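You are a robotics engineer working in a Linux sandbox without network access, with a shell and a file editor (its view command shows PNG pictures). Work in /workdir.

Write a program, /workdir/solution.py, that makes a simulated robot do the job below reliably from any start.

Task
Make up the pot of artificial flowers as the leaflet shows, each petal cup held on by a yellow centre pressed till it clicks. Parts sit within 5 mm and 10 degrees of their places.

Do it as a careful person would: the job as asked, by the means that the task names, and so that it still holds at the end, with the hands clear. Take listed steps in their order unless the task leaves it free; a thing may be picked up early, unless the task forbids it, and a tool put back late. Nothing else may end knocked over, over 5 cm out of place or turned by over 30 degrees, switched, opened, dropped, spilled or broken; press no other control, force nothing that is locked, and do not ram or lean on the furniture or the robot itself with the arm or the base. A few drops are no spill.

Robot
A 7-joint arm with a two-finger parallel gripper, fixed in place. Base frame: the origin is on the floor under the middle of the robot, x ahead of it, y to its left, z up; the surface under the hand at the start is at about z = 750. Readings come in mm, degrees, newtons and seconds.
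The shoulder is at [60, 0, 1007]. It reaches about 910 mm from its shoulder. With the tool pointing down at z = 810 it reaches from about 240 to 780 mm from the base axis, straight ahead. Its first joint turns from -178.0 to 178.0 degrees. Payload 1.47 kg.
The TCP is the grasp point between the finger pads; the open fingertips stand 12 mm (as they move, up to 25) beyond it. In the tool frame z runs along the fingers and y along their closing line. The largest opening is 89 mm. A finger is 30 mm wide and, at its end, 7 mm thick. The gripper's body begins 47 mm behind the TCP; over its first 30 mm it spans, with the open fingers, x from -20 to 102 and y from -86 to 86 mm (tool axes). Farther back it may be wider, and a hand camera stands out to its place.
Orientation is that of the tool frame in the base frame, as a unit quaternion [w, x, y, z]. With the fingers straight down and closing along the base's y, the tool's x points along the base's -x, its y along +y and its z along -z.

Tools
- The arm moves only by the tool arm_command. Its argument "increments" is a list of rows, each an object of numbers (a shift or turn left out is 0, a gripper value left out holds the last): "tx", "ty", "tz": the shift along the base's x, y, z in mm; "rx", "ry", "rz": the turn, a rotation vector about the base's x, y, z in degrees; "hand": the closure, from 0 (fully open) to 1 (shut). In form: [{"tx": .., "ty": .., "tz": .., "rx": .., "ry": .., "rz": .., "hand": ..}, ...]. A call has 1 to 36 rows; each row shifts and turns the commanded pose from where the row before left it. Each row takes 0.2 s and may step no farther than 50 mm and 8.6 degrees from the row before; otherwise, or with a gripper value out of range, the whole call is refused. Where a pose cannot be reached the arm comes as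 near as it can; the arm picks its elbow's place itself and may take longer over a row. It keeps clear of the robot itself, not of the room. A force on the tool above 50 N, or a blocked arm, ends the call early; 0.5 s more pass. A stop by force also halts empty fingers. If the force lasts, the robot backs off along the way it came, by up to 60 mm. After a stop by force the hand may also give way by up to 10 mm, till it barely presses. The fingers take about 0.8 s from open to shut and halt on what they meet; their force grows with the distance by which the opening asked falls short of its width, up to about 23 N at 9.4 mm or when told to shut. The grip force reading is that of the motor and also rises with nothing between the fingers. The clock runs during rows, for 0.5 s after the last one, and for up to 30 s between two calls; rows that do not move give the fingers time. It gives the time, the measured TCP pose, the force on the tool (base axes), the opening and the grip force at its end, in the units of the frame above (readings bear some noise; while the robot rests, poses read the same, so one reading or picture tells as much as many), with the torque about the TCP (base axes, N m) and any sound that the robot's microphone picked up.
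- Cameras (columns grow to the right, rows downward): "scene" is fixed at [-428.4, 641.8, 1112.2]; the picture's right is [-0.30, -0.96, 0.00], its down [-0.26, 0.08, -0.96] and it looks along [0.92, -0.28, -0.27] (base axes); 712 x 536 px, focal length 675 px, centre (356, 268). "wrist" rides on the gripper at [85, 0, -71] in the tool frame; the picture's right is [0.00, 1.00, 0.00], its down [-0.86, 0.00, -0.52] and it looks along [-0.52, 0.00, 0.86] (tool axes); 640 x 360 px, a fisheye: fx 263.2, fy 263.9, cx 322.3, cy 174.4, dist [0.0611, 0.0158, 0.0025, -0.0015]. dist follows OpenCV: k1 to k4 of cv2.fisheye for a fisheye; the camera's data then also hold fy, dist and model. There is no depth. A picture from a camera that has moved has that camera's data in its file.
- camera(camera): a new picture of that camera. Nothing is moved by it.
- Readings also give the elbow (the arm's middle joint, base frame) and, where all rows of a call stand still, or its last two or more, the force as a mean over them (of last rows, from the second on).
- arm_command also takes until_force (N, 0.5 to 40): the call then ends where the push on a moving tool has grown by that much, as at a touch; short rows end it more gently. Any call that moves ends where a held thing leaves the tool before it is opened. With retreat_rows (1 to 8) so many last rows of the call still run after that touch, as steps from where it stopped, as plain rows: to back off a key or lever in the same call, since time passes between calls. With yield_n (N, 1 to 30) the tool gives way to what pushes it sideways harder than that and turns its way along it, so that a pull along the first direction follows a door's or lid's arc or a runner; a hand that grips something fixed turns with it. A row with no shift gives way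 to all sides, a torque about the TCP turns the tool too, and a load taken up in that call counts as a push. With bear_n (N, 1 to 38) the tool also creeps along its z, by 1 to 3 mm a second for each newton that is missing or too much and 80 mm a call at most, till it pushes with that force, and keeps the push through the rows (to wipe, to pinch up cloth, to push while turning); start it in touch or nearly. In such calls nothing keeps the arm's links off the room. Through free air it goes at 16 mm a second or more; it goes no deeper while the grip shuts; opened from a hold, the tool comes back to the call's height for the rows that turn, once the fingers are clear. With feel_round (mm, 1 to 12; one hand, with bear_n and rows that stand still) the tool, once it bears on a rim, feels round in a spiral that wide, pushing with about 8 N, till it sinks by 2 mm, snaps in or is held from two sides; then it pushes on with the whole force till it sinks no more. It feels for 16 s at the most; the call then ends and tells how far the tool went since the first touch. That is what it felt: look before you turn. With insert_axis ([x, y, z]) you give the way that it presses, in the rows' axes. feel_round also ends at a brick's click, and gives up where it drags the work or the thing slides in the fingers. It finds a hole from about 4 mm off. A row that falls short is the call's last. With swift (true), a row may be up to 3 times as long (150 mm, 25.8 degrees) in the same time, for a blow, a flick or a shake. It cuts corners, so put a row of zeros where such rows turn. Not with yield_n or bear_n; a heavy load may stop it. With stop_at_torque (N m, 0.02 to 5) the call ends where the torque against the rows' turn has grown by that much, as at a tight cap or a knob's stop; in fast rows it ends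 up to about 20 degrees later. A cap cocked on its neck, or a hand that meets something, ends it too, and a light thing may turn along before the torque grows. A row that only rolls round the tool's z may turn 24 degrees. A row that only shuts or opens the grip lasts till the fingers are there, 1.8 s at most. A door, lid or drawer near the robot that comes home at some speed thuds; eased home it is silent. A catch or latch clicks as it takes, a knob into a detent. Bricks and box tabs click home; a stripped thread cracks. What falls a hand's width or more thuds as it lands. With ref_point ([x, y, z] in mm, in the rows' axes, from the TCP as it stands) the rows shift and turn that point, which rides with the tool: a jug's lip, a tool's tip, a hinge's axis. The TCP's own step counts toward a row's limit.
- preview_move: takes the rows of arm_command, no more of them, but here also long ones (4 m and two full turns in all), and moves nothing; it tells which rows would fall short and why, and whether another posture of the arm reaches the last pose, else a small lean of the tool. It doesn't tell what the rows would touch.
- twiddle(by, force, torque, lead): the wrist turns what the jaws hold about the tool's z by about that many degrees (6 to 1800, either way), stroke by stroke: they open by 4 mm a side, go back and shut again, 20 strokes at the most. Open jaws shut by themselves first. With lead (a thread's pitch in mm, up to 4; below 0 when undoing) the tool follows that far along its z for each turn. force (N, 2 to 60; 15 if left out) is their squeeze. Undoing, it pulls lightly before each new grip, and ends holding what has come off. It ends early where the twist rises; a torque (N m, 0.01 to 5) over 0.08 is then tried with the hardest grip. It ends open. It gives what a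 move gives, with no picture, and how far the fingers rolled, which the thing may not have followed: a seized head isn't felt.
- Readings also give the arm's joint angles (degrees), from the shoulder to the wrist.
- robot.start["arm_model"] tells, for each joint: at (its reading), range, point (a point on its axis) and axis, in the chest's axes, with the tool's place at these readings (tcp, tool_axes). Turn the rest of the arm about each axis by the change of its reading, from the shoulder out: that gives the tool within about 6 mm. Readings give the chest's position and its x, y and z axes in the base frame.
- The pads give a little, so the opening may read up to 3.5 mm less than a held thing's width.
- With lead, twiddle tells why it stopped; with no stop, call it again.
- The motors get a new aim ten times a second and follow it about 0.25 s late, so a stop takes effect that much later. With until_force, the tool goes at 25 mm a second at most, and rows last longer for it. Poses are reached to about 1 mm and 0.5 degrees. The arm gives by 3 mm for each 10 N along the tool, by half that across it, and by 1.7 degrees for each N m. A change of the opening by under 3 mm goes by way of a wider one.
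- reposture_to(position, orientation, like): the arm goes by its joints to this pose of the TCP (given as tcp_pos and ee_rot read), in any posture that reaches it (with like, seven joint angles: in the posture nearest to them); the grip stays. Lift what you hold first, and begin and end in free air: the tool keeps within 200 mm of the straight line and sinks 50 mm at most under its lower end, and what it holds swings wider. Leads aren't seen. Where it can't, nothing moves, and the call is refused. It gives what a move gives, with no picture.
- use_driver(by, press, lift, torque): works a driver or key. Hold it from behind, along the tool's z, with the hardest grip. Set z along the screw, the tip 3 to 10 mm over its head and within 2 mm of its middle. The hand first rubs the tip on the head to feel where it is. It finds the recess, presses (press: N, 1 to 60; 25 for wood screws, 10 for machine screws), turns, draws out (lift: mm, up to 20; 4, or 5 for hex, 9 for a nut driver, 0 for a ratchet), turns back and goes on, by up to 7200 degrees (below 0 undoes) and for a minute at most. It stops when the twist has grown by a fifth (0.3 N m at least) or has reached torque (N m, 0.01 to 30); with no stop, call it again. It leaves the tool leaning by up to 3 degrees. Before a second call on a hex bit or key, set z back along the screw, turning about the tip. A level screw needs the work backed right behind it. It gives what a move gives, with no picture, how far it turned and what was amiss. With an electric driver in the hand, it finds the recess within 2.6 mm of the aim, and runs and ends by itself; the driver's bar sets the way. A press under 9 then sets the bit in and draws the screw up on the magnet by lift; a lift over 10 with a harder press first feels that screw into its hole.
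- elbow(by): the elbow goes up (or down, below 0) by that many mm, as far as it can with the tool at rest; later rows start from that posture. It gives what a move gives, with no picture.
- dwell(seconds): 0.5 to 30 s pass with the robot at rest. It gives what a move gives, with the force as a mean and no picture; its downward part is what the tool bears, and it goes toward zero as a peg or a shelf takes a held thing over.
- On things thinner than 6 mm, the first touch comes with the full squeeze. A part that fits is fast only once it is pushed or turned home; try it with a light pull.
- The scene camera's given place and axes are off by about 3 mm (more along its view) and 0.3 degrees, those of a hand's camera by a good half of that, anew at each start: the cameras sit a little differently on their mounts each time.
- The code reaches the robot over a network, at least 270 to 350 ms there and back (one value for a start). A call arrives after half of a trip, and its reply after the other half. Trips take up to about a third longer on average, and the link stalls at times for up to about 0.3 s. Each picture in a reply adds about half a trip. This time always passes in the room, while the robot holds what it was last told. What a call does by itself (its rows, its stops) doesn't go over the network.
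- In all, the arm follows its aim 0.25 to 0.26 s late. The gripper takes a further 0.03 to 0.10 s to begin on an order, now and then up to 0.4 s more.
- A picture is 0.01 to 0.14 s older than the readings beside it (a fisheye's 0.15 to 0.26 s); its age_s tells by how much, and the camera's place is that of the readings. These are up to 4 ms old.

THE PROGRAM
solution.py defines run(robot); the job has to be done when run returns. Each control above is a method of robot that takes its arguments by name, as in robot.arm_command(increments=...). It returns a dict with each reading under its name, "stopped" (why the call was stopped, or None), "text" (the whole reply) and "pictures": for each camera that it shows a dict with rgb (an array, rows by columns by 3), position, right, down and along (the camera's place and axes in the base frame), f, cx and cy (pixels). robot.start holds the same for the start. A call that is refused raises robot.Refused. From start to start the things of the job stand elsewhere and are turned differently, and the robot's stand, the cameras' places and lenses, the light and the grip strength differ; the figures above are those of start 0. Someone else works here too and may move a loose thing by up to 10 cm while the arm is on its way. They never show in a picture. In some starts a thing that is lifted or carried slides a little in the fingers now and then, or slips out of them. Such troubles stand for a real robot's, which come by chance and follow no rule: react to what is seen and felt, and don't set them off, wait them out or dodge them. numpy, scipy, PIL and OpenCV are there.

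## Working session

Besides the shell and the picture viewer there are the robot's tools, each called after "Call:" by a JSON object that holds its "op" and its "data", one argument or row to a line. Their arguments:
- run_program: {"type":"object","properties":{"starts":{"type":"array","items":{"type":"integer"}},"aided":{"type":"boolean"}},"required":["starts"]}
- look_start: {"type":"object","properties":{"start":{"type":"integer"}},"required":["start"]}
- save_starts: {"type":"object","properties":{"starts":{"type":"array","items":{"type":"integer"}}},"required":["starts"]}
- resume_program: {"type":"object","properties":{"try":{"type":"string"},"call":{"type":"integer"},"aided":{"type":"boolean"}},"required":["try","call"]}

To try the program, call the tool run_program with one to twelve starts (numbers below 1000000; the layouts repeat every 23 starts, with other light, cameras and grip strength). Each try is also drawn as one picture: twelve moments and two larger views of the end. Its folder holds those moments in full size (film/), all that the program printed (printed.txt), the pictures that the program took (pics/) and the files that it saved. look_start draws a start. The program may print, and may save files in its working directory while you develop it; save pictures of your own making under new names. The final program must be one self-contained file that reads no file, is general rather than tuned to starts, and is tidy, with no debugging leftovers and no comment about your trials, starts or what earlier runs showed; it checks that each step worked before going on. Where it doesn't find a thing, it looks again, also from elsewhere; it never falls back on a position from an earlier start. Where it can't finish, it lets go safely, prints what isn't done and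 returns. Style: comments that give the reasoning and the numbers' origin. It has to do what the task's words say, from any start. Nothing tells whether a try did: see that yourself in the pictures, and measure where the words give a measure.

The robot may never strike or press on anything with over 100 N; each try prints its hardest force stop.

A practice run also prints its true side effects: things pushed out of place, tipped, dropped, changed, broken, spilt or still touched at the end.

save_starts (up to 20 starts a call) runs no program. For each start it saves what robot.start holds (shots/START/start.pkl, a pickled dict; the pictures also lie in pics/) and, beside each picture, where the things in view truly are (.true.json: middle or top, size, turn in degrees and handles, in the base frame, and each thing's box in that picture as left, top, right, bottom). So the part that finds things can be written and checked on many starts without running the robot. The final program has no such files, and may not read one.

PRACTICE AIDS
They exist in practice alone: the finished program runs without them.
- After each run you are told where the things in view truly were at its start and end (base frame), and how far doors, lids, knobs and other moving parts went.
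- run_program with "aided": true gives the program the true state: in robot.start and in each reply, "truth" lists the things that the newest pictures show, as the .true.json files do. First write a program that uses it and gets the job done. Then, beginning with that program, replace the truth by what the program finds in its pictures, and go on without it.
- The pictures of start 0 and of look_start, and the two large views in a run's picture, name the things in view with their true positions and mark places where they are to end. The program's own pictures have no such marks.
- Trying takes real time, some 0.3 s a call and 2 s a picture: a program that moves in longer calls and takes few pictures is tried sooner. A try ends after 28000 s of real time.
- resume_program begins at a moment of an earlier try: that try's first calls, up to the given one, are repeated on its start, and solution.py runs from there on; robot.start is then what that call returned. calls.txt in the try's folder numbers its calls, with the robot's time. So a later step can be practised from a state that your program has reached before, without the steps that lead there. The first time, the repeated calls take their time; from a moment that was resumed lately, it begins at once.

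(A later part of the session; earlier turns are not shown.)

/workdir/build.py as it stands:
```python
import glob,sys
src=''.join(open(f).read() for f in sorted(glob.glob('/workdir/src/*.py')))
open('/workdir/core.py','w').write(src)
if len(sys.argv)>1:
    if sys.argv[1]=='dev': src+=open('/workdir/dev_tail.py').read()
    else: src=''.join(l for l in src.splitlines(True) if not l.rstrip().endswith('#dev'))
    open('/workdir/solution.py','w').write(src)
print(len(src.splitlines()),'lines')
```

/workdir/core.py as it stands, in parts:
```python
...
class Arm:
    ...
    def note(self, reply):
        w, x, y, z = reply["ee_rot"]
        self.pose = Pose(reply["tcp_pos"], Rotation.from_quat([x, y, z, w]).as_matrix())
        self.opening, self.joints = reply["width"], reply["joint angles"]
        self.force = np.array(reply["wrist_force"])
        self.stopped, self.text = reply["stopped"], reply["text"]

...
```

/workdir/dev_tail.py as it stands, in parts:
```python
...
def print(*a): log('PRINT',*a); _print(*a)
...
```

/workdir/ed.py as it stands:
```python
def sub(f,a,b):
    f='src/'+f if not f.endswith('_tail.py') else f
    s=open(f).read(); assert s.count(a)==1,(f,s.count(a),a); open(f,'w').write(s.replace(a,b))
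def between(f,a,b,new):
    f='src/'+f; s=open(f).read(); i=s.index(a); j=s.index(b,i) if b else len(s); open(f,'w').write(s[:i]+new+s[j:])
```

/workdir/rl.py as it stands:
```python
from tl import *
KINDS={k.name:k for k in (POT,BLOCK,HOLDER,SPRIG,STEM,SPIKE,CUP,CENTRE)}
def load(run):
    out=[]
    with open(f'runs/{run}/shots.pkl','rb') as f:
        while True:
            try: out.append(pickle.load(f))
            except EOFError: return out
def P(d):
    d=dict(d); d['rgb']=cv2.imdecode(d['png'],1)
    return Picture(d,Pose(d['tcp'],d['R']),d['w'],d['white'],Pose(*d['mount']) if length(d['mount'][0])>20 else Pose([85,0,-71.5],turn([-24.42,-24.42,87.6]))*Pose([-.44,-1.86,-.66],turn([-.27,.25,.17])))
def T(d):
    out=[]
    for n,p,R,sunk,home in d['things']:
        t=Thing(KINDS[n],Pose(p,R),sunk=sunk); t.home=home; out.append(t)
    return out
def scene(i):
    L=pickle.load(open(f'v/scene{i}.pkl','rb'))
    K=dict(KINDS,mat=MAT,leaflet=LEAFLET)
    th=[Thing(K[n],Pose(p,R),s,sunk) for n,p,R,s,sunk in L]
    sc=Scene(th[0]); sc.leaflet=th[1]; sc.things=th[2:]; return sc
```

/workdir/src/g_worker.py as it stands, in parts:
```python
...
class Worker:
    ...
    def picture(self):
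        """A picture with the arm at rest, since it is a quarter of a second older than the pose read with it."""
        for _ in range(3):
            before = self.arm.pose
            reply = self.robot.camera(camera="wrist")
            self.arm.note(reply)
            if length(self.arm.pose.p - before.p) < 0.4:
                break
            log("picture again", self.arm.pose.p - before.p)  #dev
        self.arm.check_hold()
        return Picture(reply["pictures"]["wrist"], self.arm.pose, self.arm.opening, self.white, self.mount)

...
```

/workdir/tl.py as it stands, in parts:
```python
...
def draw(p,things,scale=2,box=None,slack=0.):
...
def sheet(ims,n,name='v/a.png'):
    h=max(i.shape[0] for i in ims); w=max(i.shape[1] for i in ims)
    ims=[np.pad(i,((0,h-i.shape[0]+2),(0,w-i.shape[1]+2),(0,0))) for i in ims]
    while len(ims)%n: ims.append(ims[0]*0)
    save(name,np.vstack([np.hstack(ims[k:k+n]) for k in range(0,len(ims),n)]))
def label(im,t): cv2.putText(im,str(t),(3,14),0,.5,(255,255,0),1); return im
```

```bash
cd /workdir && cat runs/021_start7/calls.txt; ls runs/021_start7/pics; cat runs/021_start7/pics/*wrist.json | head -50; python - <<'E'
from rl import *
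d=load('020_start7')[3]; print({k:v for k,v in d.items() if k not in('png','things','truth')})
E
```

```text
1 1.1 s arm_command
2 2.2 s arm_command
3 6.0 s reposture_to
4 6.5 s camera
000_scene.json
000_scene.png
000_wrist.json
000_wrist.png
005_wrist.json
005_wrist.png
{"position": [334.2, -27.7, 1150.4], "right": [0.0013, 1.0, 0.0006], "down": [0.8563, -0.0014, 0.5166], "along": [0.5166, -0.0001, -0.8563], "f": 263.2, "cx": 322.3, "cy": 174.4, "fy": 263.9, "dist": [0.0611, 0.0158, 0.0025, -0.0015], "model": "fisheye", "age_s": 0.225}{"position": [506.0, 236.3, 1210.1], "right": [0.4193, -0.9079, 0.0001], "down": [-0.9006, -0.416, 0.126], "along": [-0.1143, -0.0529, -0.992], "f": 263.2, "cx": 322.3, "cy": 174.4, "fy": 263.9, "dist": [0.0611, 0.0158, 0.0025, -0.0015], "model": "fisheye", "age_s": 0.215}{'position': array([ 342.3,   11.7, 1087.2]), 'right': array([-0.0054, -1.    ,  0.0013]), 'down': array([-0.9923,  0.0055,  0.1235]), 'along': array([-1.235e-01, -6.000e-04, -9.923e-01]), 'f': 263.2, 'cx': 322.3, 'cy': 174.4, 'fy': 263.9, 'dist': array([ 0.0611,  0.0158,  0.0025, -0.0015]), 'model': 'fisheye', 'age_s': 0.218, 'tcp': array([294.1,  11.4, 987.1]), 'R': array([[ 0.91264485, -0.00432926,  0.40873052],
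       [-0.00349341, -0.99999   , -0.00279153],
       [ 0.40873851,  0.00111981, -0.91265085]]), 'w': 88.8, 'white': array([0.97765363, 1.        , 0.9342723 ]), 'mount': (array([0., 0., 0.]), array([[1., 0., 0.],
       [0., 1., 0.],
       [0., 0., 1.]]))}
```

```bash
cd /workdir && python - <<'E'
from ed import *
sub('g_worker.py',"            self.arm.note(reply)\n","            self.arm.note(self.robot.dwell(seconds=0.5))\n")
E
python build.py dev
```

```text
1820 lines
```

Call:
{"op": "run_program", "data": {
  "starts": [7]
}}

```text
start 7: the program ran to its end; ended at 1686 s after 896 calls; force stops 0; side effects: posy spike is still touched; picture: runs/022_start7/film.png
truly, at the start (base frame, mm): square pot middle [508.0, 107.0, 791.0], turned -90.0 degrees; stem block middle [336.0, 138.0, 775.0], turned 46.0 degrees; flower stem middle [584.0, 227.0, 825.0], turned -90.0 degrees; petal cup middle [478.0, 1.0, 770.0], turned -2.0 degrees; flower stem middle [584.0, 282.0, 825.0], turned -90.0 degrees; petal cup middle [475.0, -83.0, 770.0], turned 158.0 degrees; flower stem middle [584.0, 337.0, 825.0], turned -90.0 degrees; petal cup middle [396.0, 30.0, 770.0], turned -108.0 degrees; flower stem middle [584.0, 392.0, 825.0], turned -90.0 degrees; petal cup middle [337.0, -120.0, 770.0], turned -47.0 degrees; leaf sprig middle [666.0, -36.0, 768.0], turned 102.0 degrees; leaf sprig middle [520.0, 445.0, 768.0], turned 148.0 degrees; leaf sprig middle [447.0, 307.0, 773.0], turned -8.0 degrees; leaf sprig middle [369.0, 279.0, 776.0], turned -165.0 degrees; bud spike middle [568.0, -53.0, 848.0], turned -90.0 degrees; flower centre middle [593.0, -142.0, 770.0], turned 75.0 degrees
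truly, at the end (base frame, mm): square pot middle [508.0, 107.0, 791.0], turned -90.0 degrees; stem block middle [508.0, 107.0, 819.0], turned -2.0 degrees; flower stem middle [599.0, 356.0, 761.0], turned -98.0 degrees; petal cup middle [483.0, 3.0, 770.0], turned -2.0 degrees; flower stem middle [540.0, 106.0, 870.0], turned -124.0 degrees; petal cup middle [561.0, 104.0, 927.0], turned -26.0 degrees; flower stem middle [584.0, 337.0, 825.0], turned -90.0 degrees; petal cup middle [403.0, -25.0, 770.0], turned -103.0 degrees; flower stem middle [418.0, -200.0, 761.0], turned -22.0 degrees; petal cup middle [337.0, -120.0, 770.0], turned -47.0 degrees; leaf sprig middle [536.0, 78.0, 855.0], turned 88.0 degrees; leaf sprig middle [481.0, 137.0, 855.0], turned -175.0 degrees; leaf sprig middle [537.0, 135.0, 856.0], turned -80.0 degrees; leaf sprig middle [480.0, 80.0, 856.0], turned 104.0 degrees; bud spike middle [532.0, 124.0, 1118.0], turned 140.0 degrees; flower centre middle [582.0, -83.0, 764.0], turned -18.0 degrees
leaf sprig: a finger met something on its way to the leaf sprig
leaf sprig: a finger met something on its way to the leaf sprig
leaf sprig: a finger met something on its way to the leaf sprig
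leaf sprig: a finger met something on its way to the leaf sprig
flower stem: the flower stem does not show in the fingers
flower stem: there is no free spot for the flower stem
flower stem: there is no free spot for the flower stem
flower stem: there is no free spot for the flower stem
flower stem: there is no free spot for the flower stem
flower stem: there is no free spot for the flower stem
flower stem: there is no free spot for the flower stem
flower stem: the flower stem does not show in the fingers
flower stem: there is no free spot for the flower stem
flower stem: there is no free spot for the flower stem
flower stem: there is no free spot for the flower stem
flower stem: there is no free spot for the flower stem
flower stem: there is no free spot for the flower stem
flower stem: there is no free spot for the flower stem
flower stem: the flower stem is no longer where it was
flower stem: there is no free spot for the flower stem
flower stem: there is no free spot for the flower stem
flower stem: there is no free spot for the flower stem
flower stem: there is no free spot for the flower stem
flower stem: there is no free spot for the flower stem
flower stem: there is no free spot for the flower stem
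flower centre: the flower centre did not stay in its place
flower centre: it slipped out of the fingers
flower centre: the stem is not where it was
flower centre: the flower centre does not go in
flower centre: the flower centre does not go in
flower centre: the flower centre does not go in
flower centre: the flower centre does not go in
bud spike: the bud spike does not show in the fingers
bud spike: there is no free spot for the bud spike
bud spike: there is no free spot for the bud spike
bud spike: there is no free spot for the bud spike
bud spike: there is no free spot for the bud spike
bud spike: there is no free spot for the bud spike
bud spike: there is no free spot for the bud spike
```

```bash
cd /workdir && wc -l runs/022_start7/log.txt && cut -c1-230 runs/022_start7/log.txt | head -130
```

```text
408 runs/022_start7/log.txt
c5 p-1 picture again [-0.2 -0.1 0.5]
c13 p1 picture again [0.0 0.4 0.1]
c34 p6 picture again [0.0 -0.4 -0.1]
c40 p8 stock <pot [509.0 108.1 792.1] t0.0 b90 s0.98> <block [336.4 138.6 774.6] t0.0 b46 s0.94> <holder [485.0 233.2 775.3] t0.0 b0 s0.98> <holder [385.4 323.5 775.6] t0.0 b3 s0.95> <holder [484.8 323.1 775.7] t0.0 b1 s0.91> <hol
c55 p13 calibrate 7 [-0.79 -1.71 -0.62 -0.49 0.25 -0.00 -0.77 -0.77 0.43 0.28] rms 0.81 <block [336.4 138.6 774.6] t0.0 b46 s0.94>
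c55 p13 stock <pot [508.3 107.3 792.6] t0.0 b-0 s0.98> <holder [483.9 232.6 775.4] t0.0 b89 s0.98> <holder [384.1 322.8 775.5] t0.0 b89 s0.96> <holder [384.3 233.3 774.9] t0.0 b90 s0.90> <holder [584.1 227.1 775.2] t0.0 b88 s0.89>
c55 p13 == stem block (0 0)
c58 p14 refit <block [335.7 137.8 774.9] t0.0 b46 s0.93> moved [0.1 0.0 -0.1] scores (0.95 0.91 0.93)
c58 p14 fetch <block [335.7 137.8 774.9] t0.0 b46 s0.93> cost 0.08 (0.20)
c62 p15 refit <block [335.6 138.0 774.9] t0.0 b46 s0.95> moved [-0.1 0.2 -0.0] scores (0.95 0.94 0.95)
c68 p15 grasp (28 0 0 6 14) width 58.00 force [-0.2 -0.4 0.0] err [-0.3 -0.2 -0.4]
c71 p16 held <block [336.0 137.8 801.2] t0.5 b46 s0.93> foot [0.1 0.1 -0.5] turn 0.57 (0.93 0.93) shows 1.00
c77 p17 picture again [-0.4 0.3 0.0]
c79 p18 track <pot [508.4 106.9 792.6] t0.0 b0 s0.78> [0.1 -0.3 0.0] 0.16 0.77
c79 p18 held <block [506.5 106.3 854.9] t0.6 b0 s0.85> foot [-0.4 0.1 -0.0] turn 0.65 (0.85 0.86) shows 1.00
c85 p18 push stem block foot [-0.4 -1.0] -1.11 force [0.1 1.2 -0.6] True ()
c90 p19 track <block [508.4 107.0 820.6] t0.0 b0 s0.75> [0.1 -0.2 0.0] 0.42 0.73
c90 p19 check <block [508.3 107.3 820.6] t0.0 b-0 s0.95> 0.73
c90 p19 == leaf sprig (1 1)
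c93 p20 refit <sprig [446.9 306.9 772.7] t75.0 b94 s0.92> moved [-0.5 -0.8 -0.2] scores (0.97 0.86 0.95)
c93 p20 fetch <sprig [446.9 306.9 772.7] t75.0 b94 s0.92> cost 1.09 (10.62 0.84 8.60 13.11)
c97 p21 refit <sprig [447.0 307.0 772.7] t74.7 b94 s0.96> moved [0.1 0.2 -0.2] scores (0.97 0.93 0.97)
c102 p21 grasp (95 45 7 7 14) width 11.60 force [-0.3 0.5 -0.6] err [0.4 -0.5 0.1]
c105 p21 picture again [0.0 0.1 -0.4]
c107 p22 held <sprig [446.7 305.0 796.6] t73.4 b94 s0.88> foot [0.2 0.6 3.1] turn 1.49 (0.88 0.90) shows 0.97
c110 p23 track <block [507.4 106.7 820.6] t0.0 b-0 s0.59> [-0.9 -0.6 0.0] -0.09 0.63
c110 p23 held <sprig [553.3 149.7 902.0] t32.3 b45 s0.78> foot [1.7 -0.0 -3.3] turn 2.17 (0.78 0.77) shows 0.71
c114 p23 push leaf sprig foot [2.5 0.3] -3.58 force [0.9 0.1 -0.2] True ()
c119 p24 check <sprig [533.6 133.3 859.8] t23.7 b47 s0.95> 0.95
c119 p24 == leaf sprig (-1 1)
c124 p25 refit <sprig [519.6 444.9 768.2] t81.1 b68 s0.82> moved [-0.1 -0.9 -1.9] scores (0.87 0.61 0.99)
c124 p25 fetch <sprig [519.6 444.9 768.2] t81.1 b68 s0.82> cost inf (10.49 8.59 12.97)
c124 p25 shift 1.69 16
c128 p26 refit <sprig [519.8 445.0 768.0] t81.2 b68 s0.93> moved [-0.0 0.2 -0.0] scores (0.87 0.99 0.93)
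c131 p26 PRINT leaf sprig: a finger met something on its way to the leaf sprig
c131 p26 == leaf sprig (-1 1)
c134 p27 refit <sprig [519.8 445.2 767.8] t81.4 b68 s0.92> moved [-0.0 0.1 -0.1] scores (0.88 0.93 0.96)
c134 p27 fetch <sprig [519.8 445.2 767.8] t81.4 b68 s0.92> cost inf (10.41 8.76 13.17)
c134 p27 shift 1.86 16
c138 p28 refit <sprig [519.8 445.8 768.0] t81.3 b68 s0.93> moved [0.0 0.6 0.1] scores (0.90 0.98 0.91)
c141 p28 PRINT leaf sprig: a finger met something on its way to the leaf sprig
c141 p28 == leaf sprig (-1 1)
c144 p28 picture again [0.2 -0.5 0.0]
c146 p29 refit <sprig [519.6 445.4 767.8] t81.3 b68 s0.93> moved [-0.2 -0.4 -0.2] scores (0.90 0.90 0.98)
c146 p29 fetch <sprig [519.6 445.4 767.8] t81.3 b68 s0.93> cost inf (10.41 9.19 13.17)
c146 p29 shift 1.97 16
c151 p29 picture again [0.5 0.0 0.7]
c153 p30 refit <sprig [519.9 445.6 767.4] t81.3 b68 s0.92> moved [0.4 0.2 -0.3] scores (0.90 0.99 0.85)
c156 p30 PRINT leaf sprig: a finger met something on its way to the leaf sprig
c156 p30 == leaf sprig (-1 1)
c160 p31 refit <sprig [520.0 445.9 767.3] t82.5 b68 s0.87> moved [-0.1 0.2 0.9] scores (0.91 0.82 0.87)
c160 p31 fetch <sprig [520.0 445.9 767.3] t82.5 b68 s0.87> cost inf (10.57 8.90 13.04)
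c160 p31 shift 2.21 16
c164 p32 refit <sprig [520.3 446.0 767.6] t81.8 b67 s0.86> moved [-0.1 0.3 -0.3] scores (0.88 0.89 0.81)
c169 p32 grasp (95 95 9 5 14) width 11.40 force [-0.1 0.6 -0.3] err [-0.7 -0.4 0.2]
c172 p33 held <sprig [521.3 448.2 787.8] t74.0 b67 s0.82> foot [-0.6 -0.1 12.3] turn 7.88 (0.73 0.82) shows 0.00
c175 p33 put down leaf sprig [484.7 354.8 764.1] at [-0.2 -1.0 -0.2] stopped in row 9: the force on the tool changed by as much as was asked; the commanded pose now lies on the row's line, as far along as the tool got
c183 p35 refit <sprig [441.0 381.1 772.3] t76.0 b153 s0.93> moved [2.7 0.8 -20.1] scores (0.88 0.97)
c183 p35 fetch <sprig [441.0 381.1 772.3] t76.0 b153 s0.93> cost 1.12 (10.54 1.59 13.36)
c187 p36 refit <sprig [441.0 381.0 772.1] t75.4 b152 s0.95> moved [-0.1 -0.0 -0.8] scores (0.87 0.97 0.99)
c192 p36 grasp (95 45 7 7 14) width 11.70 force [0.4 0.8 0.5] err [0.2 -0.0 0.4]
c195 p37 held <sprig [441.0 380.9 796.9] t75.7 b152 s0.87> foot [0.5 0.2 -0.3] turn 0.38 (0.87 0.87) shows 0.95
c198 p38 track <block [508.6 106.2 820.6] t0.0 b0 s0.69> [0.3 -1.1 0.0] 0.30 0.66
c198 p38 held <sprig [465.1 151.7 899.5] t31.2 b135 s0.83> foot [1.5 -0.1 -0.8] turn 0.98 (0.83 0.81) shows 0.82
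c200 p38 push leaf sprig foot [2.4 -0.6] -3.29 force [-0.3 1.0 -0.9] True ()
c205 p39 check <sprig [482.1 133.9 859.3] t25.5 b134 s0.95> 0.95
c205 p39 == leaf sprig (-1 -1)
c208 p40 refit <sprig [368.6 279.1 776.3] t71.1 b-42 s0.94> moved [-0.9 0.2 0.8] scores (0.94 0.91 0.96)
c208 p40 fetch <sprig [368.6 279.1 776.3] t71.1 b-42 s0.94> cost inf (10.52 13.30)
c208 p40 shift 3.14 16
c212 p41 refit <sprig [368.9 279.0 776.3] t71.8 b-42 s0.93> moved [0.0 -0.1 0.5] scores (0.93 0.98 0.87)
c216 p41 grasp (30 77 0 4 8) width 6.20 force [0.2 1.4 0.3] err [-0.5 0.5 0.7]
c219 p42 held <sprig [369.0 307.3 809.9] t71.8 b-42 s1.00> foot [0.0 0.0 -0.0] turn 0.00 (1.00 1.00) shows 1.00
c222 p42 put down leaf sprig [391.5 360.7 764.1] at [-0.2 0.8 2.6] stopped in row 6: the force on the tool changed by as much as was asked; the commanded pose now lies on the row's line, as far along as the tool got
c230 p44 refit <sprig [345.8 382.7 773.6] t75.3 b148 s0.94> moved [-2.3 0.1 -6.5] scores (0.90 0.96)
c230 p44 fetch <sprig [345.8 382.7 773.6] t75.3 b148 s0.94> cost 1.13 (0.92 13.38)
c232 p44    >> (out of reach, approached as far as the arm can: row 12 (row 12: joint 1 at its end (1 is at the shoulder); short by 7.0 mm and 7.0 degrees))
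c232 p44 travel: reposture True [278.9 424.6 835.1] [309.5 404.3 853.2] (175.30 -57.90 -92.30 115.20 -68.60 88.40 93.10)
c238 p45 refit <sprig [346.2 382.8 774.0] t74.7 b148 s0.95> moved [0.1 -0.0 -0.1] scores (0.91 0.96 0.97)
c242 p45 grasp (95 45 7 7 14) width 11.70 force [0.7 -0.3 0.2] err [0.0 -0.8 0.5]
c245 p46 held <sprig [348.8 381.6 795.8] t72.2 b148 s0.92> foot [-0.4 -0.8 5.1] turn 2.50 (0.83 0.92) shows 0.97
c248 p47 track <block [509.0 108.6 820.6] t0.0 b-0 s0.67> [0.7 1.3 0.0] -0.27 0.61
c248 p47 held <sprig [464.0 61.8 902.2] t31.6 b-138 s0.81> foot [0.7 1.7 -2.8] turn 1.83 (0.81 0.88) shows 0.69
c250 p47 push leaf sprig foot [3.0 0.5] -4.10 force [-0.4 -0.2 0.3] True ()
c255 p48 check <sprig [482.1 82.0 859.1] t26.1 b-135 s0.89> 0.89
c255 p48 == leaf sprig (1 -1)
c259 p48 picture again [0.1 0.0 0.4]
c261 p49 refit <sprig [667.7 -39.4 764.1] t88.8 b-2 s0.76> moved [0.7 0.3 0.5] scores (0.72 0.59 0.96)
c261 p49 fetch <sprig [667.7 -39.4 764.1] t88.8 b-2 s0.76> cost inf (13.25)
c261 p49 shift 6.00 16
c265 p50 refit <sprig [666.1 -36.8 768.2] t82.1 b2 s0.86> moved [-1.1 -0.9 -2.1] scores (0.77 0.90 0.89)
c270 p50 grasp (30 77 -9 4 14) width 5.80 force [-0.2 -0.2 0.5] err [0.9 -0.5 1.8]
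c273 p51 held <sprig [665.7 -37.3 792.5] t82.2 b2 s0.00> foot [-0.0 -0.0 -0.0] turn 0.00 (0.00 0.00) shows 0.97
c276 p51 put down leaf sprig [346.2 155.3 764.1] at [0.5 -0.8 1.1] stopped in row 7: the force on the tool changed by as much as was asked; the commanded pose now lies on the row's line, as far along as the tool got
c284 p53 refit <sprig [346.9 104.1 772.2] t77.1 b-84 s0.89> moved [-0.7 -1.4 -4.8] scores (0.84 0.93)
c284 p53 fetch <sprig [346.9 104.1 772.2] t77.1 b-84 s0.89> cost 2.16 (2.09)
c288 p54 refit <sprig [347.4 104.8 772.5] t75.7 b-83 s0.93> moved [-0.5 0.2 -0.9] scores (0.80 0.96 0.99)
c291 p54 PRINT leaf sprig: a finger met something on its way to the leaf sprig
c291 p54 == leaf sprig (1 -1)
c294 p55 refit <sprig [347.3 105.1 773.1] t75.1 b-83 s0.92> moved [-0.0 0.2 0.0] scores (0.77 0.99 0.94)
c294 p55 fetch <sprig [347.3 105.1 773.1] t75.1 b-83 s0.92> cost 4.08 (4.19)
c298 p56 refit <sprig [347.5 105.0 773.7] t74.7 b-83 s0.91> moved [0.1 -0.2 0.2] scores (0.84 0.90 0.96)
c302 p56 grasp (95 45 7 7 8) width 11.40 force [-0.3 0.6 -0.2] err [-0.3 -0.2 0.1]
c305 p57 held <sprig [347.3 104.3 799.2] t74.9 b-84 s0.88> foot [0.5 0.0 -0.1] turn 0.41 (0.88 0.92) shows 0.97
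c308 p57 picture again [0.1 0.1 0.4]
c310 p58 track <block [507.1 109.6 820.6] t0.0 b-0 s0.00> [-1.9 1.1 0.0] -0.16 0.54
c310 p58 held <sprig [552.3 64.0 898.1] t30.7 b-45 s0.87> foot [2.1 0.0 0.4] turn 0.66 (0.87 0.84) shows 0.73
c313 p58 push leaf sprig foot [2.2 0.2] -3.79 force [-1.0 -1.0 0.3] True ()
c318 p58 picture again [-0.1 -0.1 -0.4]
c320 p59 check <sprig [535.0 82.1 859.4] t25.1 b-46 s0.94> 0.94
c320 p59 == flower stem (1 0)
c323 p60 refit <stem [583.9 281.6 824.6] t1.1 b130 s0.74> moved [0.1 -0.8 -1.6] scores (0.79 0.59 0.86)
c323 p60 fetch <stem [583.9 281.6 824.6] t1.1 b130 s0.74> cost 0.61 (0.64 0.69 0.73 0.63)
c327 p61 refit <stem [583.8 281.3 824.0] t1.4 b119 s0.85> moved [-0.1 -0.8 -0.6] scores (0.78 0.89 0.89)
c331 p61 grasp (110 0 0 12 14) width 13.80 force [0.8 -0.1 -0.1] err [-1.1 0.2 0.8]
c334 p62 held <stem [584.7 280.5 872.3] t2.6 b136 s0.63> foot [-2.4 0.8 -0.4] turn 1.19 (0.63 0.68) shows 0.57
c337 p63 track <block [509.6 108.7 820.6] t0.0 b0 s0.38> [0.6 0.2 0.0] 0.43 0.37
c337 p63 held <stem [548.4 109.2 914.9] t14.8 b-3 s0.35> foot [1.8 -0.4 0.6] turn 0.69 (0.35 0.38) shows 0.37
c339 p63 push flower stem foot [0.4 -0.4] 25.58 force [0.0 -0.1 -1.0] True ()
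c343 p64 track <block [509.0 109.2 820.6] t0.0 b0 s0.40> [-0.0 0.7 0.0] 0.62 0.39
c343 p64 held <stem [548.3 109.4 914.9] t15.1 b-6 s0.38> foot [3.4 -0.9 0.4] turn 1.64 (0.38 0.27) shows 0.35
c346 p64 push flower stem foot [0.3 -0.4] 25.43 force [-1.1 0.6 -0.7] True ()
c350 p65 track <block [509.0 109.1 820.6] t0.0 b0 s0.41> [0.1 0.5 0.0] 0.79 0.40
c350 p65 held <stem [549.2 108.8 916.3] t15.4 b-6 s0.40> foot [2.9 -1.0 -0.3] turn 1.74 (0.40 0.29) shows 0.49
c352 p65 push flower stem foot [2.0 -0.9] 25.39 force [-0.2 0.2 -0.1] True ()
c356 p66 track <block [509.0 108.8 820.6] t0.0 b-0 s0.38> [0.0 0.3 0.0] 0.29 0.38
c356 p66 held <stem [548.0 109.8 916.1] t15.0 b-6 s0.37> foot [3.2 -1.0 0.0] turn 1.71 (0.37 0.37) shows 0.47
c359 p66 push flower stem foot [-2.0 -0.2] -1.69 force [0.0 -0.5 -0.5] True ()
c364 p67 check <stem [539.0 111.1 871.0] t16.5 b11 s0.32> 0.32
c364 p67 == flower stem (0 1)
```

```bash
cd /workdir && cut -c1-200 runs/022_start7/log.txt | tail -n +131 | grep -v "picture again\|== \|no free spot" | head -150; tail -1 runs/022_start7/log.txt
```

```text
c367 p68 refit <stem [584.3 226.6 825.3] t1.1 b118 s0.75> moved [0.5 -0.3 -0.9] scores (0.74 0.73 0.79)
c367 p68 fetch <stem [584.3 226.6 825.3] t1.1 b118 s0.75> cost 0.67 (0.67 0.69 0.70)
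c373 p69 refit <stem [583.8 226.7 825.2] t0.9 b97 s0.78> moved [-0.9 0.1 -0.1] scores (0.73 0.81 0.79)
c379 p69 grasp (110 0 0 12 14) width 14.20 force [-0.1 0.0 0.1] err [-0.3 0.2 -0.1]
c382 p70 held <stem [578.0 218.8 871.1] t19.1 b62 s0.56> foot [-30.6 -1.0 -1.3] turn 18.29 (0.39 0.56) shows 0.47
c385 p71 held <stem [441.9 282.7 877.2] t20.7 b32 s0.69> foot [-37.3 -1.1 -5.0] turn 20.81 (0.50 0.69) shows 0.41
c385 p71 PRINT flower stem: the flower stem does not show in the fingers
c388 p72 refit <stem [584.2 393.1 824.9] t1.0 b-140 s0.59> moved [0.2 0.4 -1.1] scores (0.66 0.37 0.78)
c388 p72 fetch <stem [584.2 393.1 824.9] t1.0 b-140 s0.59> cost 0.63 (0.56 0.54 0.57)
c392 p73 refit <stem [584.3 392.3 823.9] t0.5 b170 s0.72> moved [-0.3 -1.6 -1.0] scores (0.65 0.86 0.64)
c396 p73 grasp (110 0 0 12 14) width 14.00 force [0.4 -0.1 0.3] err [-1.1 -0.2 1.1]
c399 p74 held <stem [575.9 382.4 872.5] t18.5 b52 s0.60> foot [-34.7 -0.2 -4.3] turn 18.82 (0.43 0.60) shows 0.49
c402 p75 held <stem [520.9 403.3 878.0] t18.5 b38 s0.61> foot [-34.3 -0.2 -4.6] turn 18.31 (0.46 0.61) shows 0.44
c402 p75 PRINT flower stem: the flower stem does not show in the fingers
c405 p76 refit <stem [583.7 391.9 824.7] t1.0 b42 s0.01> moved [-1.9 -1.1 0.9] scores (0.01)
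c405 p76 PRINT flower stem: the flower stem is no longer where it was
c408 p77 refit <cup [475.3 -82.6 771.3] t3.1 b41 s0.67> moved [0.1 -0.4 0.9] scores (0.71 0.69 0.61)
c408 p77 fetch <cup [475.3 -82.6 771.3] t3.1 b41 s0.67> cost 0.95 (2.46 1.04 9.43 1.01)
c412 p78 refit <cup [475.4 -82.2 770.7] t2.4 b68 s0.62> moved [0.4 0.3 -0.6] scores (0.72 0.61 0.53)
c416 p78 grasp (17 0 0 10 14) width 47.60 force [0.6 -0.3 0.1] err [-0.4 0.2 0.5]
c421 p79 held <cup [474.7 -82.0 796.2] t4.3 b45 s0.46> foot [-0.7 -0.2 -0.2] turn 2.29 (0.46 0.46) shows 1.00
c430 p81 stem <stem [540.8 107.3 869.7] t18.7 b-4 s0.77> tip moved [4.4 -8.6 -2.0] (0.60 0.98)
c430 p81 held <cup [567.7 116.1 972.5] t15.9 b11 s0.49> foot [0.1 -0.1 0.2] turn 0.56 (0.49 0.48) shows 1.00
c437 p81 push petal cup foot [1.4 0.2] 1.23 force [-0.1 1.0 -0.3] True ()
c444 p82 stem <flower [541.9 108.0 869.3] t20.1 b-1 s0.33> tip moved [2.5 1.5 -0.9] (0.33)
c444 p82 check <cup [562.5 107.5 925.7] t20.1 b-1 s0.62> 0.38
c447 p83 refit <centre [506.9 -141.7 771.9] t0.0 b0 s0.96> moved [-0.0 0.0 -0.1] scores (0.94 0.98 0.95)
c447 p83 fetch <centre [506.9 -141.7 771.9] t0.0 b0 s0.96> cost 0.94 (1.00 1.00 1.00 1.00)
c451 p84 refit <centre [507.0 -141.4 771.6] t0.0 b0 s0.96> moved [0.1 0.2 -0.3] scores (0.95 0.95 0.97)
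c457 p84 grasp (20 0 0 3 14) width 12.40 force [0.2 -0.3 -0.1] err [-0.0 -0.5 -0.4]
c460 p85 held <centre [508.1 -141.1 796.7] t3.6 b-122 s0.88> foot [-0.9 -0.4 0.2] turn 3.59 (0.73 0.88) shows 1.00
c467 p87 stem <flower [541.5 107.6 869.6] t19.5 b-3 s0.39> tip moved [-1.1 -0.8 0.5] (0.50 0.26)
c467 p87 held <centre [577.6 107.7 968.3] t18.9 b1 s0.96> foot [-0.1 -0.3 0.4] turn 1.56 (0.96 0.97) shows 1.00
c469 p87    >> (heard: snap stopped in row 24: the force on the tool changed by as much as was asked; the commanded pose now lies on the row's line, as far along as the tool got)
c469 p87 push flower centre foot [-1.2 0.4] -0.24 force [0.1 -1.0 -0.0] True (heard: snap)
c474 p88 stem <flower [540.4 111.0 869.9] t18.3 b10 s0.24> tip moved [-2.6 7.7 0.7] (0.24)
c474 p88 check <centre [561.0 114.5 933.0] t18.3 b10 s0.96> 0.03
c474 p88 PRINT flower centre: the flower centre did not stay in its place
c481 p90 stock <centre [421.9 -218.7 759.9] t0.0 b0 s0.98>
c484 p91 refit <centre [367.5 -236.8 765.0] t0.0 b0 s0.96> moved [0.9 0.1 -0.4] scores (1.00 0.92 0.96)
c484 p91 fetch <centre [367.5 -236.8 765.0] t0.0 b0 s0.96> cost 0.89 (1.30 1.00 1.00 2.98)
c488 p92 refit <centre [367.5 -236.6 764.9] t0.0 b0 s0.97> moved [0.0 0.1 -0.0] scores (1.00 0.96 0.96)
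c492 p92 grasp (20 0 0 3 14) width 11.50 force [0.6 -0.1 1.1] err [-0.3 -1.1 1.3]
c495 p93 held <centre [369.3 -235.8 788.4] t3.8 b26 s0.80> foot [-0.4 -0.2 0.8] turn 4.02 (0.80 0.78) shows 1.00
c496 p93    >> (heard: thud stopped in row 11: the held thing left the tool; the commanded pose is now the measured one)
c496 p93 PRINT flower centre: it slipped out of the fingers
c503 p95 stock <centre [356.5 32.4 762.4] t90.0 b-100 s0.94>
c506 p96 refit <centre [593.1 -141.6 771.3] t0.0 b0 s0.83> moved [-0.2 0.3 -0.3] scores (0.98 0.55 0.94)
c506 p96 fetch <centre [593.1 -141.6 771.3] t0.0 b0 s0.83> cost 0.89 (1.47 0.91 2.63 inf)
c510 p97 refit <centre [592.6 -141.6 771.0] t0.0 b0 s0.94> moved [-0.5 -0.0 -0.3] scores (0.96 0.93 0.93)
c514 p97 grasp (20 0 0 3 14) width 12.20 force [-0.1 0.9 -0.3] err [0.1 1.0 0.5]
c517 p98 held <centre [591.2 -140.7 796.0] t6.7 b0 s0.86> foot [-1.7 0.8 0.5] turn 6.69 (0.73 0.86) shows 1.00
c524 p100 stem <flower [540.3 108.8 870.0] t18.0 b1 s0.19> tip moved [-0.1 -5.1 0.2] (0.17 0.21)
c524 p100 PRINT flower centre: the stem is not where it was
c528 p100 put down flower centre [379.5 152.0 759.5] at [1.1 -1.2 -1.3] stopped in row 9: the force on the tool changed by as much as was asked; the commanded pose now lies on the row's line, as far a
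c536 p102 refit <centre [380.4 152.8 770.6] t0.0 b0 s0.97> moved [-0.3 1.0 1.7] scores (0.95 0.98)
c536 p102 fetch <centre [380.4 152.8 770.6] t0.0 b0 s0.97> cost 0.89 (1.24 0.89 2.95 inf)
c540 p103 refit <centre [380.4 152.6 770.4] t0.0 b0 s0.97> moved [-0.0 -0.2 -0.1] scores (0.96 0.97 0.97)
c545 p103 grasp (20 0 0 3 14) width 12.50 force [1.4 0.2 0.9] err [0.5 -0.4 0.6]
c548 p104 held <centre [380.1 153.0 794.9] t3.4 b45 s0.90> foot [-0.6 -0.8 0.5] turn 3.48 (0.90 0.83) shows 1.00
c554 p106 stem <flower [541.3 110.6 869.9] t19.3 b8 s0.21> tip moved [2.0 -1.0 -0.3] (0.15 0.28)
c554 p106 held <centre [573.6 116.4 970.7] t17.1 b6 s0.81> foot [-0.0 0.1 0.2] turn 1.54 (0.81 0.48) shows 1.00
c555 p106 push flower centre foot [2.1 0.1] 22.09 force [-0.4 1.1 -1.4] True ()
c559 p107 stem <flower [541.3 110.9 869.9] t19.4 b9 s0.30> tip moved [0.1 0.7 -0.1] (0.30)
c559 p107 held <centre [576.2 114.2 969.2] t18.9 b10 s0.74> foot [-0.4 -0.0 -0.2] turn 0.91 (0.74 0.78) shows 1.00
c560 p107 push flower centre foot [1.1 -0.7] 23.63 force [1.2 -0.6 -1.1] True ()
c566 p108 stem <flower [540.9 111.1 870.0] t18.9 b10 s0.31> tip moved [-0.9 0.5 0.3] (0.31)
c566 p108 held <centre [576.3 115.5 968.2] t19.5 b8 s0.81> foot [0.2 0.0 -0.1] turn 0.96 (0.81 0.57) shows 1.00
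c567 p108 push flower centre foot [0.7 1.2] 21.36 force [-0.0 -0.4 -0.0] True ()
c571 p109 stem <flower [541.1 110.8 870.0] t19.1 b8 s0.33> tip moved [0.3 -0.7 -0.1] (0.33)
c571 p109 held <centre [574.4 116.6 969.0] t20.0 b8 s0.81> foot [0.4 -0.0 -0.0] turn 1.15 (0.81 0.42) shows 1.00
c572 p109 push flower centre foot [-0.5 0.2] 22.73 force [-0.2 0.5 -0.1] True ()
c576 p110 stem <flower [541.2 110.8 870.0] t19.2 b8 s0.34> tip moved [0.2 -0.1 -0.1] (0.34)
c576 p110 held <centre [575.0 114.3 968.9] t18.4 b11 s0.84> foot [-0.4 0.0 -0.1] turn 0.87 (0.84 0.83) shows 1.00
c577 p110 push flower centre foot [0.3 -1.0] 23.54 force [0.8 0.6 -1.4] True ()
c581 p111 stem <flower [541.1 110.9 870.0] t19.1 b9 s0.31> tip moved [-0.2 0.3 0.1] (0.31)
c581 p111 held <centre [575.4 115.6 968.4] t18.8 b7 s0.80> foot [0.3 -0.1 0.3] turn 0.54 (0.80 0.78) shows 1.00
c582 p111 push flower centre foot [0.9 0.1] 21.08 force [-0.1 -0.1 -1.0] True ()
c586 p112 stem <flower [541.0 110.5 870.0] t18.9 b8 s0.29> tip moved [-0.2 -0.9 0.1] (0.29)
c586 p112 held <centre [576.1 115.7 969.5] t17.5 b6 s0.94> foot [-0.6 0.6 -0.2] turn 1.60 (0.94 0.36) shows 1.00
c587 p112 push flower centre foot [0.9 0.7] 21.66 force [-0.3 -1.1 -0.5] True ()
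c591 p113 stem <flower [541.0 111.0 870.1] t18.9 b9 s0.32> tip moved [-0.2 1.0 0.0] (0.32)
c591 p113 held <centre [575.6 114.5 968.1] t19.0 b6 s0.77> foot [0.5 0.1 0.2] turn 0.72 (0.77 0.69) shows 1.00
c599 p113 push flower centre foot [-1.6 1.4] 7.40 force [-0.0 -0.1 -1.3] True ()
c603 p114 stem <flower [541.1 111.0 870.0] t19.2 b9 s0.35> tip moved [0.4 0.2 -0.2] (0.35)
c603 p114 held <centre [574.0 115.6 969.8] t18.6 b7 s0.70> foot [0.2 0.0 -0.0] turn 0.66 (0.70 0.34) shows 1.00
c604 p114 push flower centre foot [1.8 -0.4] 21.02 force [-0.7 0.1 0.3] True ()
c608 p115 stem <flower [541.1 110.8 870.0] t19.1 b9 s0.36> tip moved [-0.1 -0.4 0.0] (0.36)
c608 p115 held <centre [575.6 116.0 970.4] t18.0 b12 s0.80> foot [-0.6 -0.4 -0.2] turn 1.15 (0.80 0.54) shows 1.00
c609 p115 push flower centre foot [1.2 -0.8] 22.46 force [-0.6 -0.1 -0.5] True ()
c610 p115 PRINT flower centre: the flower centre does not go in
c613 p115 put down flower centre [379.5 152.0 759.5] at [0.1 0.8 -1.6] stopped in row 9: the force on the tool changed by as much as was asked; the commanded pose now lies on the row's line, as far al
c621 p117 refit <centre [379.6 152.8 768.8] t0.0 b0 s0.98> moved [-0.1 0.3 0.6] scores (0.98 0.99)
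c621 p117 fetch <centre [379.6 152.8 768.8] t0.0 b0 s0.98> cost 0.91 (1.20 0.91 3.15 inf)
c625 p118 refit <centre [379.5 152.7 768.6] t0.0 b0 s0.98> moved [-0.1 -0.0 -0.2] scores (0.98 0.99 0.98)
c629 p118 grasp (20 0 0 3 14) width 12.70 force [0.6 0.7 0.9] err [-0.1 0.4 1.0]
c634 p119 held <centre [378.8 152.1 793.4] t2.6 b67 s0.85> foot [-1.1 0.3 -0.2] turn 2.55 (0.85 0.88) shows 1.00
c640 p121 stem <flower [541.2 111.0 870.2] t19.1 b9 s0.24> tip moved [0.1 0.3 0.2] (0.14 0.35)
c640 p121 held <centre [576.1 116.8 970.2] t17.9 b2 s0.73> foot [0.0 0.9 -0.1] turn 2.17 (0.73 0.73) shows 1.00
c641 p121 push flower centre foot [-0.6 -0.4] 20.32 force [-0.0 -0.2 0.1] True ()
c645 p122 stem <flower [541.3 110.7 870.2] t19.2 b8 s0.37> tip moved [0.1 -0.6 -0.0] (0.37)
c645 p122 held <centre [574.5 118.0 968.8] t18.1 b-1 s0.55> foot [0.3 0.8 -0.1] turn 3.08 (0.55 0.38) shows 1.00
c646 p122 push flower centre foot [-0.6 -0.1] 20.62 force [-0.6 -0.1 -0.9] True ()
c650 p123 stem <flower [541.6 111.1 870.1] t19.6 b9 s0.34> tip moved [0.8 0.9 -0.3] (0.34)
c650 p123 held <centre [575.7 115.5 969.1] t19.9 b14 s0.83> foot [-0.1 -1.9 0.0] turn 3.34 (0.83 0.42) shows 1.00
c661 p123 push flower centre foot [1.7 0.3] 6.16 force [-0.8 -0.2 -1.6] True ()
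c665 p124 stem <flower [541.4 110.7 870.2] t19.4 b8 s0.34> tip moved [-0.4 -0.8 0.2] (0.34)
c665 p124 held <centre [575.5 117.8 968.5] t18.1 b4 s0.95> foot [0.1 0.4 0.2] turn 1.35 (0.95 0.39) shows 1.00
c666 p124 push flower centre foot [-0.2 -0.5] 20.44 force [-0.2 -0.2 -1.9] True ()
c670 p125 stem <flower [541.5 110.6 870.1] t19.5 b8 s0.33> tip moved [0.3 -0.3 -0.1] (0.33)
c670 p125 held <centre [575.4 114.9 969.7] t18.7 b14 s0.76> foot [-0.8 -0.9 -0.3] turn 2.70 (0.76 0.63) shows 1.00
c671 p125 push flower centre foot [0.6 0.1] 20.12 force [-0.7 -0.4 -0.8] True ()
c675 p126 stem <flower [541.3 110.6 870.2] t19.1 b8 s0.35> tip moved [-0.7 -0.0 0.2] (0.35)
c675 p126 held <centre [575.0 116.8 970.0] t17.7 b-2 s0.77> foot [0.5 1.2 0.4] turn 2.89 (0.77 0.40) shows 1.00
c676 p126 push flower centre foot [0.5 -0.1] 19.49 force [0.3 0.8 -0.6] True ()
c680 p127 stem <flower [541.5 111.0 870.1] t19.5 b9 s0.32> tip moved [0.5 0.9 -0.2] (0.32)
c680 p127 held <centre [576.3 115.7 970.3] t19.4 b11 s0.82> foot [-0.1 -0.8 -0.3] turn 2.09 (0.82 0.82) shows 1.00
c681 p127 push flower centre foot [1.6 -1.0] 20.17 force [-0.5 -0.1 -0.1] True ()
c685 p128 stem <flower [541.7 110.4 870.1] t19.6 b7 s0.35> tip moved [0.4 -1.5 -0.1] (0.35)
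c685 p128 held <centre [576.5 117.7 969.0] t19.3 b7 s0.97> foot [0.3 0.0 0.0] turn 0.83 (0.97 0.44) shows 1.00
c696 p128 push flower centre foot [-3.1 0.7] 5.76 force [-0.4 0.1 -2.3] True ()
c700 p129 stem <flower [541.5 110.3 870.2] t19.3 b7 s0.36> tip moved [-0.5 -0.1 0.2] (0.36)
c700 p129 held <centre [574.8 113.8 968.8] t19.8 b4 s0.70> foot [0.5 -0.1 0.2] turn 0.78 (0.70 0.46) shows 1.00
c701 p129 push flower centre foot [1.3 2.2] 19.66 force [-0.6 -0.7 -0.9] True ()
c705 p130 stem <flower [541.4 110.2 870.2] t19.3 b6 s0.33> tip moved [-0.1 -0.3 0.1] (0.33)
c705 p130 held <centre [576.3 113.7 969.9] t19.4 b7 s0.86> foot [-0.2 -0.2 -0.3] turn 0.68 (0.86 0.13) shows 1.00
c706 p130 push flower centre foot [-2.5 -0.6] 21.38 force [-0.6 -0.3 -0.6] True ()
c707 p130 PRINT flower centre: the flower centre does not go in
c710 p130 put down flower centre [379.5 152.0 759.5] at [-0.5 -0.7 -3.1] stopped in row 10: the force on the tool changed by as much as was asked; the commanded pose now lies on the row's line, as far
c720 p132 refit <centre [378.2 152.5 769.4] t0.0 b0 s0.99> moved [-0.7 0.3 0.9] scores (0.99 0.99)
c720 p132 fetch <centre [378.2 152.5 769.4] t0.0 b0 s0.99> cost 0.94 (1.52 0.91 2.79 inf)
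c724 p133 refit <centre [378.2 152.4 769.6] t0.0 b0 s0.99> moved [-0.0 -0.1 0.2] scores (0.99 0.99 0.99)
c728 p133 grasp (20 0 0 3 14) width 12.30 force [-0.4 -0.1 0.4] err [-0.5 -1.1 0.5]
c731 p134 held <centre [378.3 151.8 794.3] t2.3 b-167 s0.87> foot [-0.9 0.2 -0.1] turn 2.22 (0.87 0.89) shows 1.00
c740 p136 stem <flower [540.2 110.7 870.7] t17.8 b9 s0.21> tip moved [-3.0 1.2 1.0] (0.20 0.21)
c740 p136 held <centre [576.6 115.0 970.1] t17.4 b6 s0.83> foot [-0.5 0.5 -0.1] turn 1.51 (0.83 0.40) shows 1.00
c745 p136 push flower centre foot [0.3 -0.1] 6.85 force [-0.1 -0.0 -1.8] True ()
c749 p137 stem <flower [541.3 109.8 870.4] t19.0 b5 s0.29> tip moved [2.6 -2.0 -0.8] (0.29)
c749 p137 held <centre [570.7 115.0 971.0] t18.5 b4 s0.68> foot [1.0 -0.2 0.6] turn 1.24 (0.68 0.42) shows 1.00
c750 p137 push flower centre foot [1.9 0.1] 20.64 force [-0.1 -0.1 -1.1] True ()
c754 p138 stem <flower [540.7 109.9 870.6] t18.3 b5 s0.24> tip moved [-1.4 0.1 0.5] (0.24)
c754 p138 held <centre [575.5 110.9 969.6] t16.8 b8 s0.82> foot [-0.8 -0.3 0.0] turn 2.29 (0.82 0.73) shows 1.00
c755 p138 push flower centre foot [2.2 -0.8] 21.21 force [-0.1 0.2 -0.2] True ()
c759 p139 stem <flower [541.3 109.7 870.4] t19.0 b4 s0.30> tip moved [1.4 -0.4 -0.5] (0.30)
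c759 p139 held <centre [572.6 112.2 969.5] t18.9 b-2 s0.69> foot [0.8 0.3 0.1] turn 2.29 (0.69 0.48) shows 1.00
c760 p139 push flower centre foot [-0.0 -0.9] 22.53 force [-0.1 -0.3 -0.5] True ()
c764 p140 stem <flower [541.5 110.0 870.3] t19.2 b5 s0.30> tip moved [0.3 0.7 -0.1] (0.30)
c764 p140 held <centre [576.1 112.0 970.4] t18.0 b5 s0.85> foot [-0.5 -0.5 -0.2] turn 0.82 (0.85 0.82) shows 1.00
c765 p140 push flower centre foot [0.4 -1.4] 22.67 force [0.4 0.5 -0.6] True ()
c769 p141 stem <flower [541.6 110.2 870.3] t19.4 b6 s0.29> tip moved [0.2 0.5 -0.1] (0.29)
c896 p164 END cpu 119 real 3409
```

View /workdir/runs/022_start7/film.png

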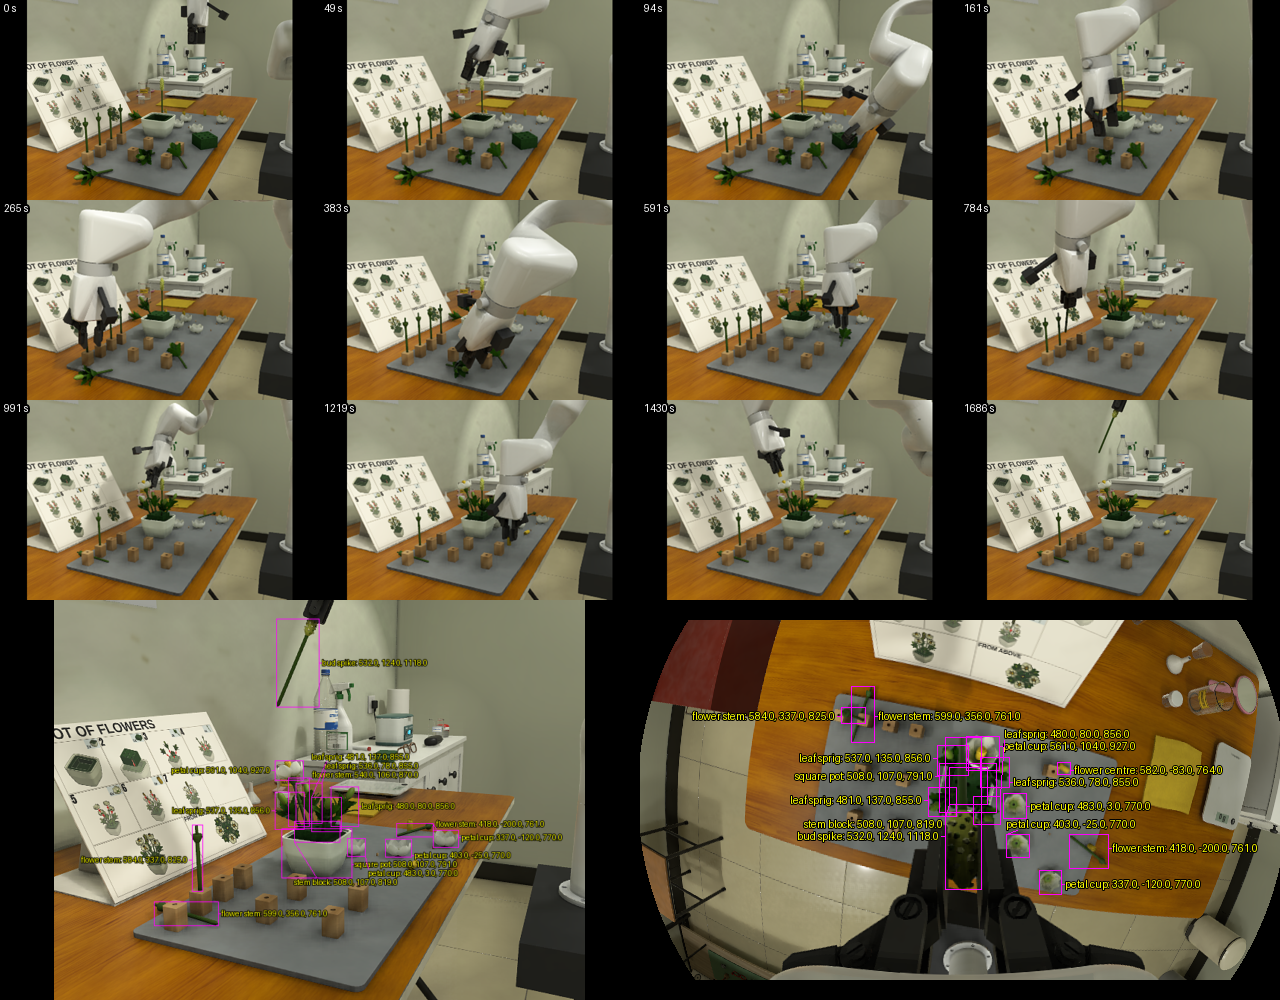

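```bash
cd /workdir && tail -22 runs/022_start7/log.txt | cut -c1-200 | grep -v "== \|no free"; cat > t_show.py <<'E'
from rl import *
import sys
run=sys.argv[1]; D=load(run); ims=[]
box=None
for a in sys.argv[2:]:
    if a.startswith('b'): box=list(map(int,a[1:].split(','))); continue
    n=int(a.rstrip('d')); d=D[n]; p=P(d)
    th=T(D[min(n+1,len(D)-1)]) if a.endswith('d') else []
    x0,y0,x1,y1,s=box or (0,0,640,360,1)
    im=draw(p,[t for t in T(d)] if a.endswith('d') else [],s)[y0*s:y1*s,x0*s:x1*s]
    ims.append(label(np.ascontiguousarray(im),n))
sheet(ims,max(1,min(len(ims),1500//ims[0].shape[1])))
E
python t_show.py 022_start7 b240,60,400,300,3 62 63 70 71 74 75
```

```text
c878 p161 refit <spike [568.6 -54.2 848.7] t1.1 b105 s0.71> moved [0.8 -1.5 -0.0] scores (0.68 0.72 0.72)
c878 p161 fetch <spike [568.6 -54.2 848.7] t1.1 b105 s0.71> cost 0.15 (0.14)
c879 p161    >> (heard: thud)
c882 p162 refit <spike [568.6 -54.1 848.5] t1.3 b120 s0.70> moved [0.6 -0.0 -0.2] scores (0.68 0.73 0.70)
c887 p162 grasp (155 0 0 9 14) width 14.70 force [-0.4 0.4 0.3] err [0.1 -0.6 0.0]
c890 p163 held <spike [570.8 -54.8 896.8] t4.4 b138 s0.70> foot [-8.4 -0.1 0.0] turn 3.21 (0.70 0.70) shows 0.50
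c893 p164 held <spike [540.5 -125.8 900.2] t14.4 b-10 s0.64> foot [-34.5 0.0 -1.8] turn 14.07 (0.45 0.64) shows 0.44
c893 p164 PRINT bud spike: the bud spike does not show in the fingers
c896 p164 END cpu 119 real 3409
```

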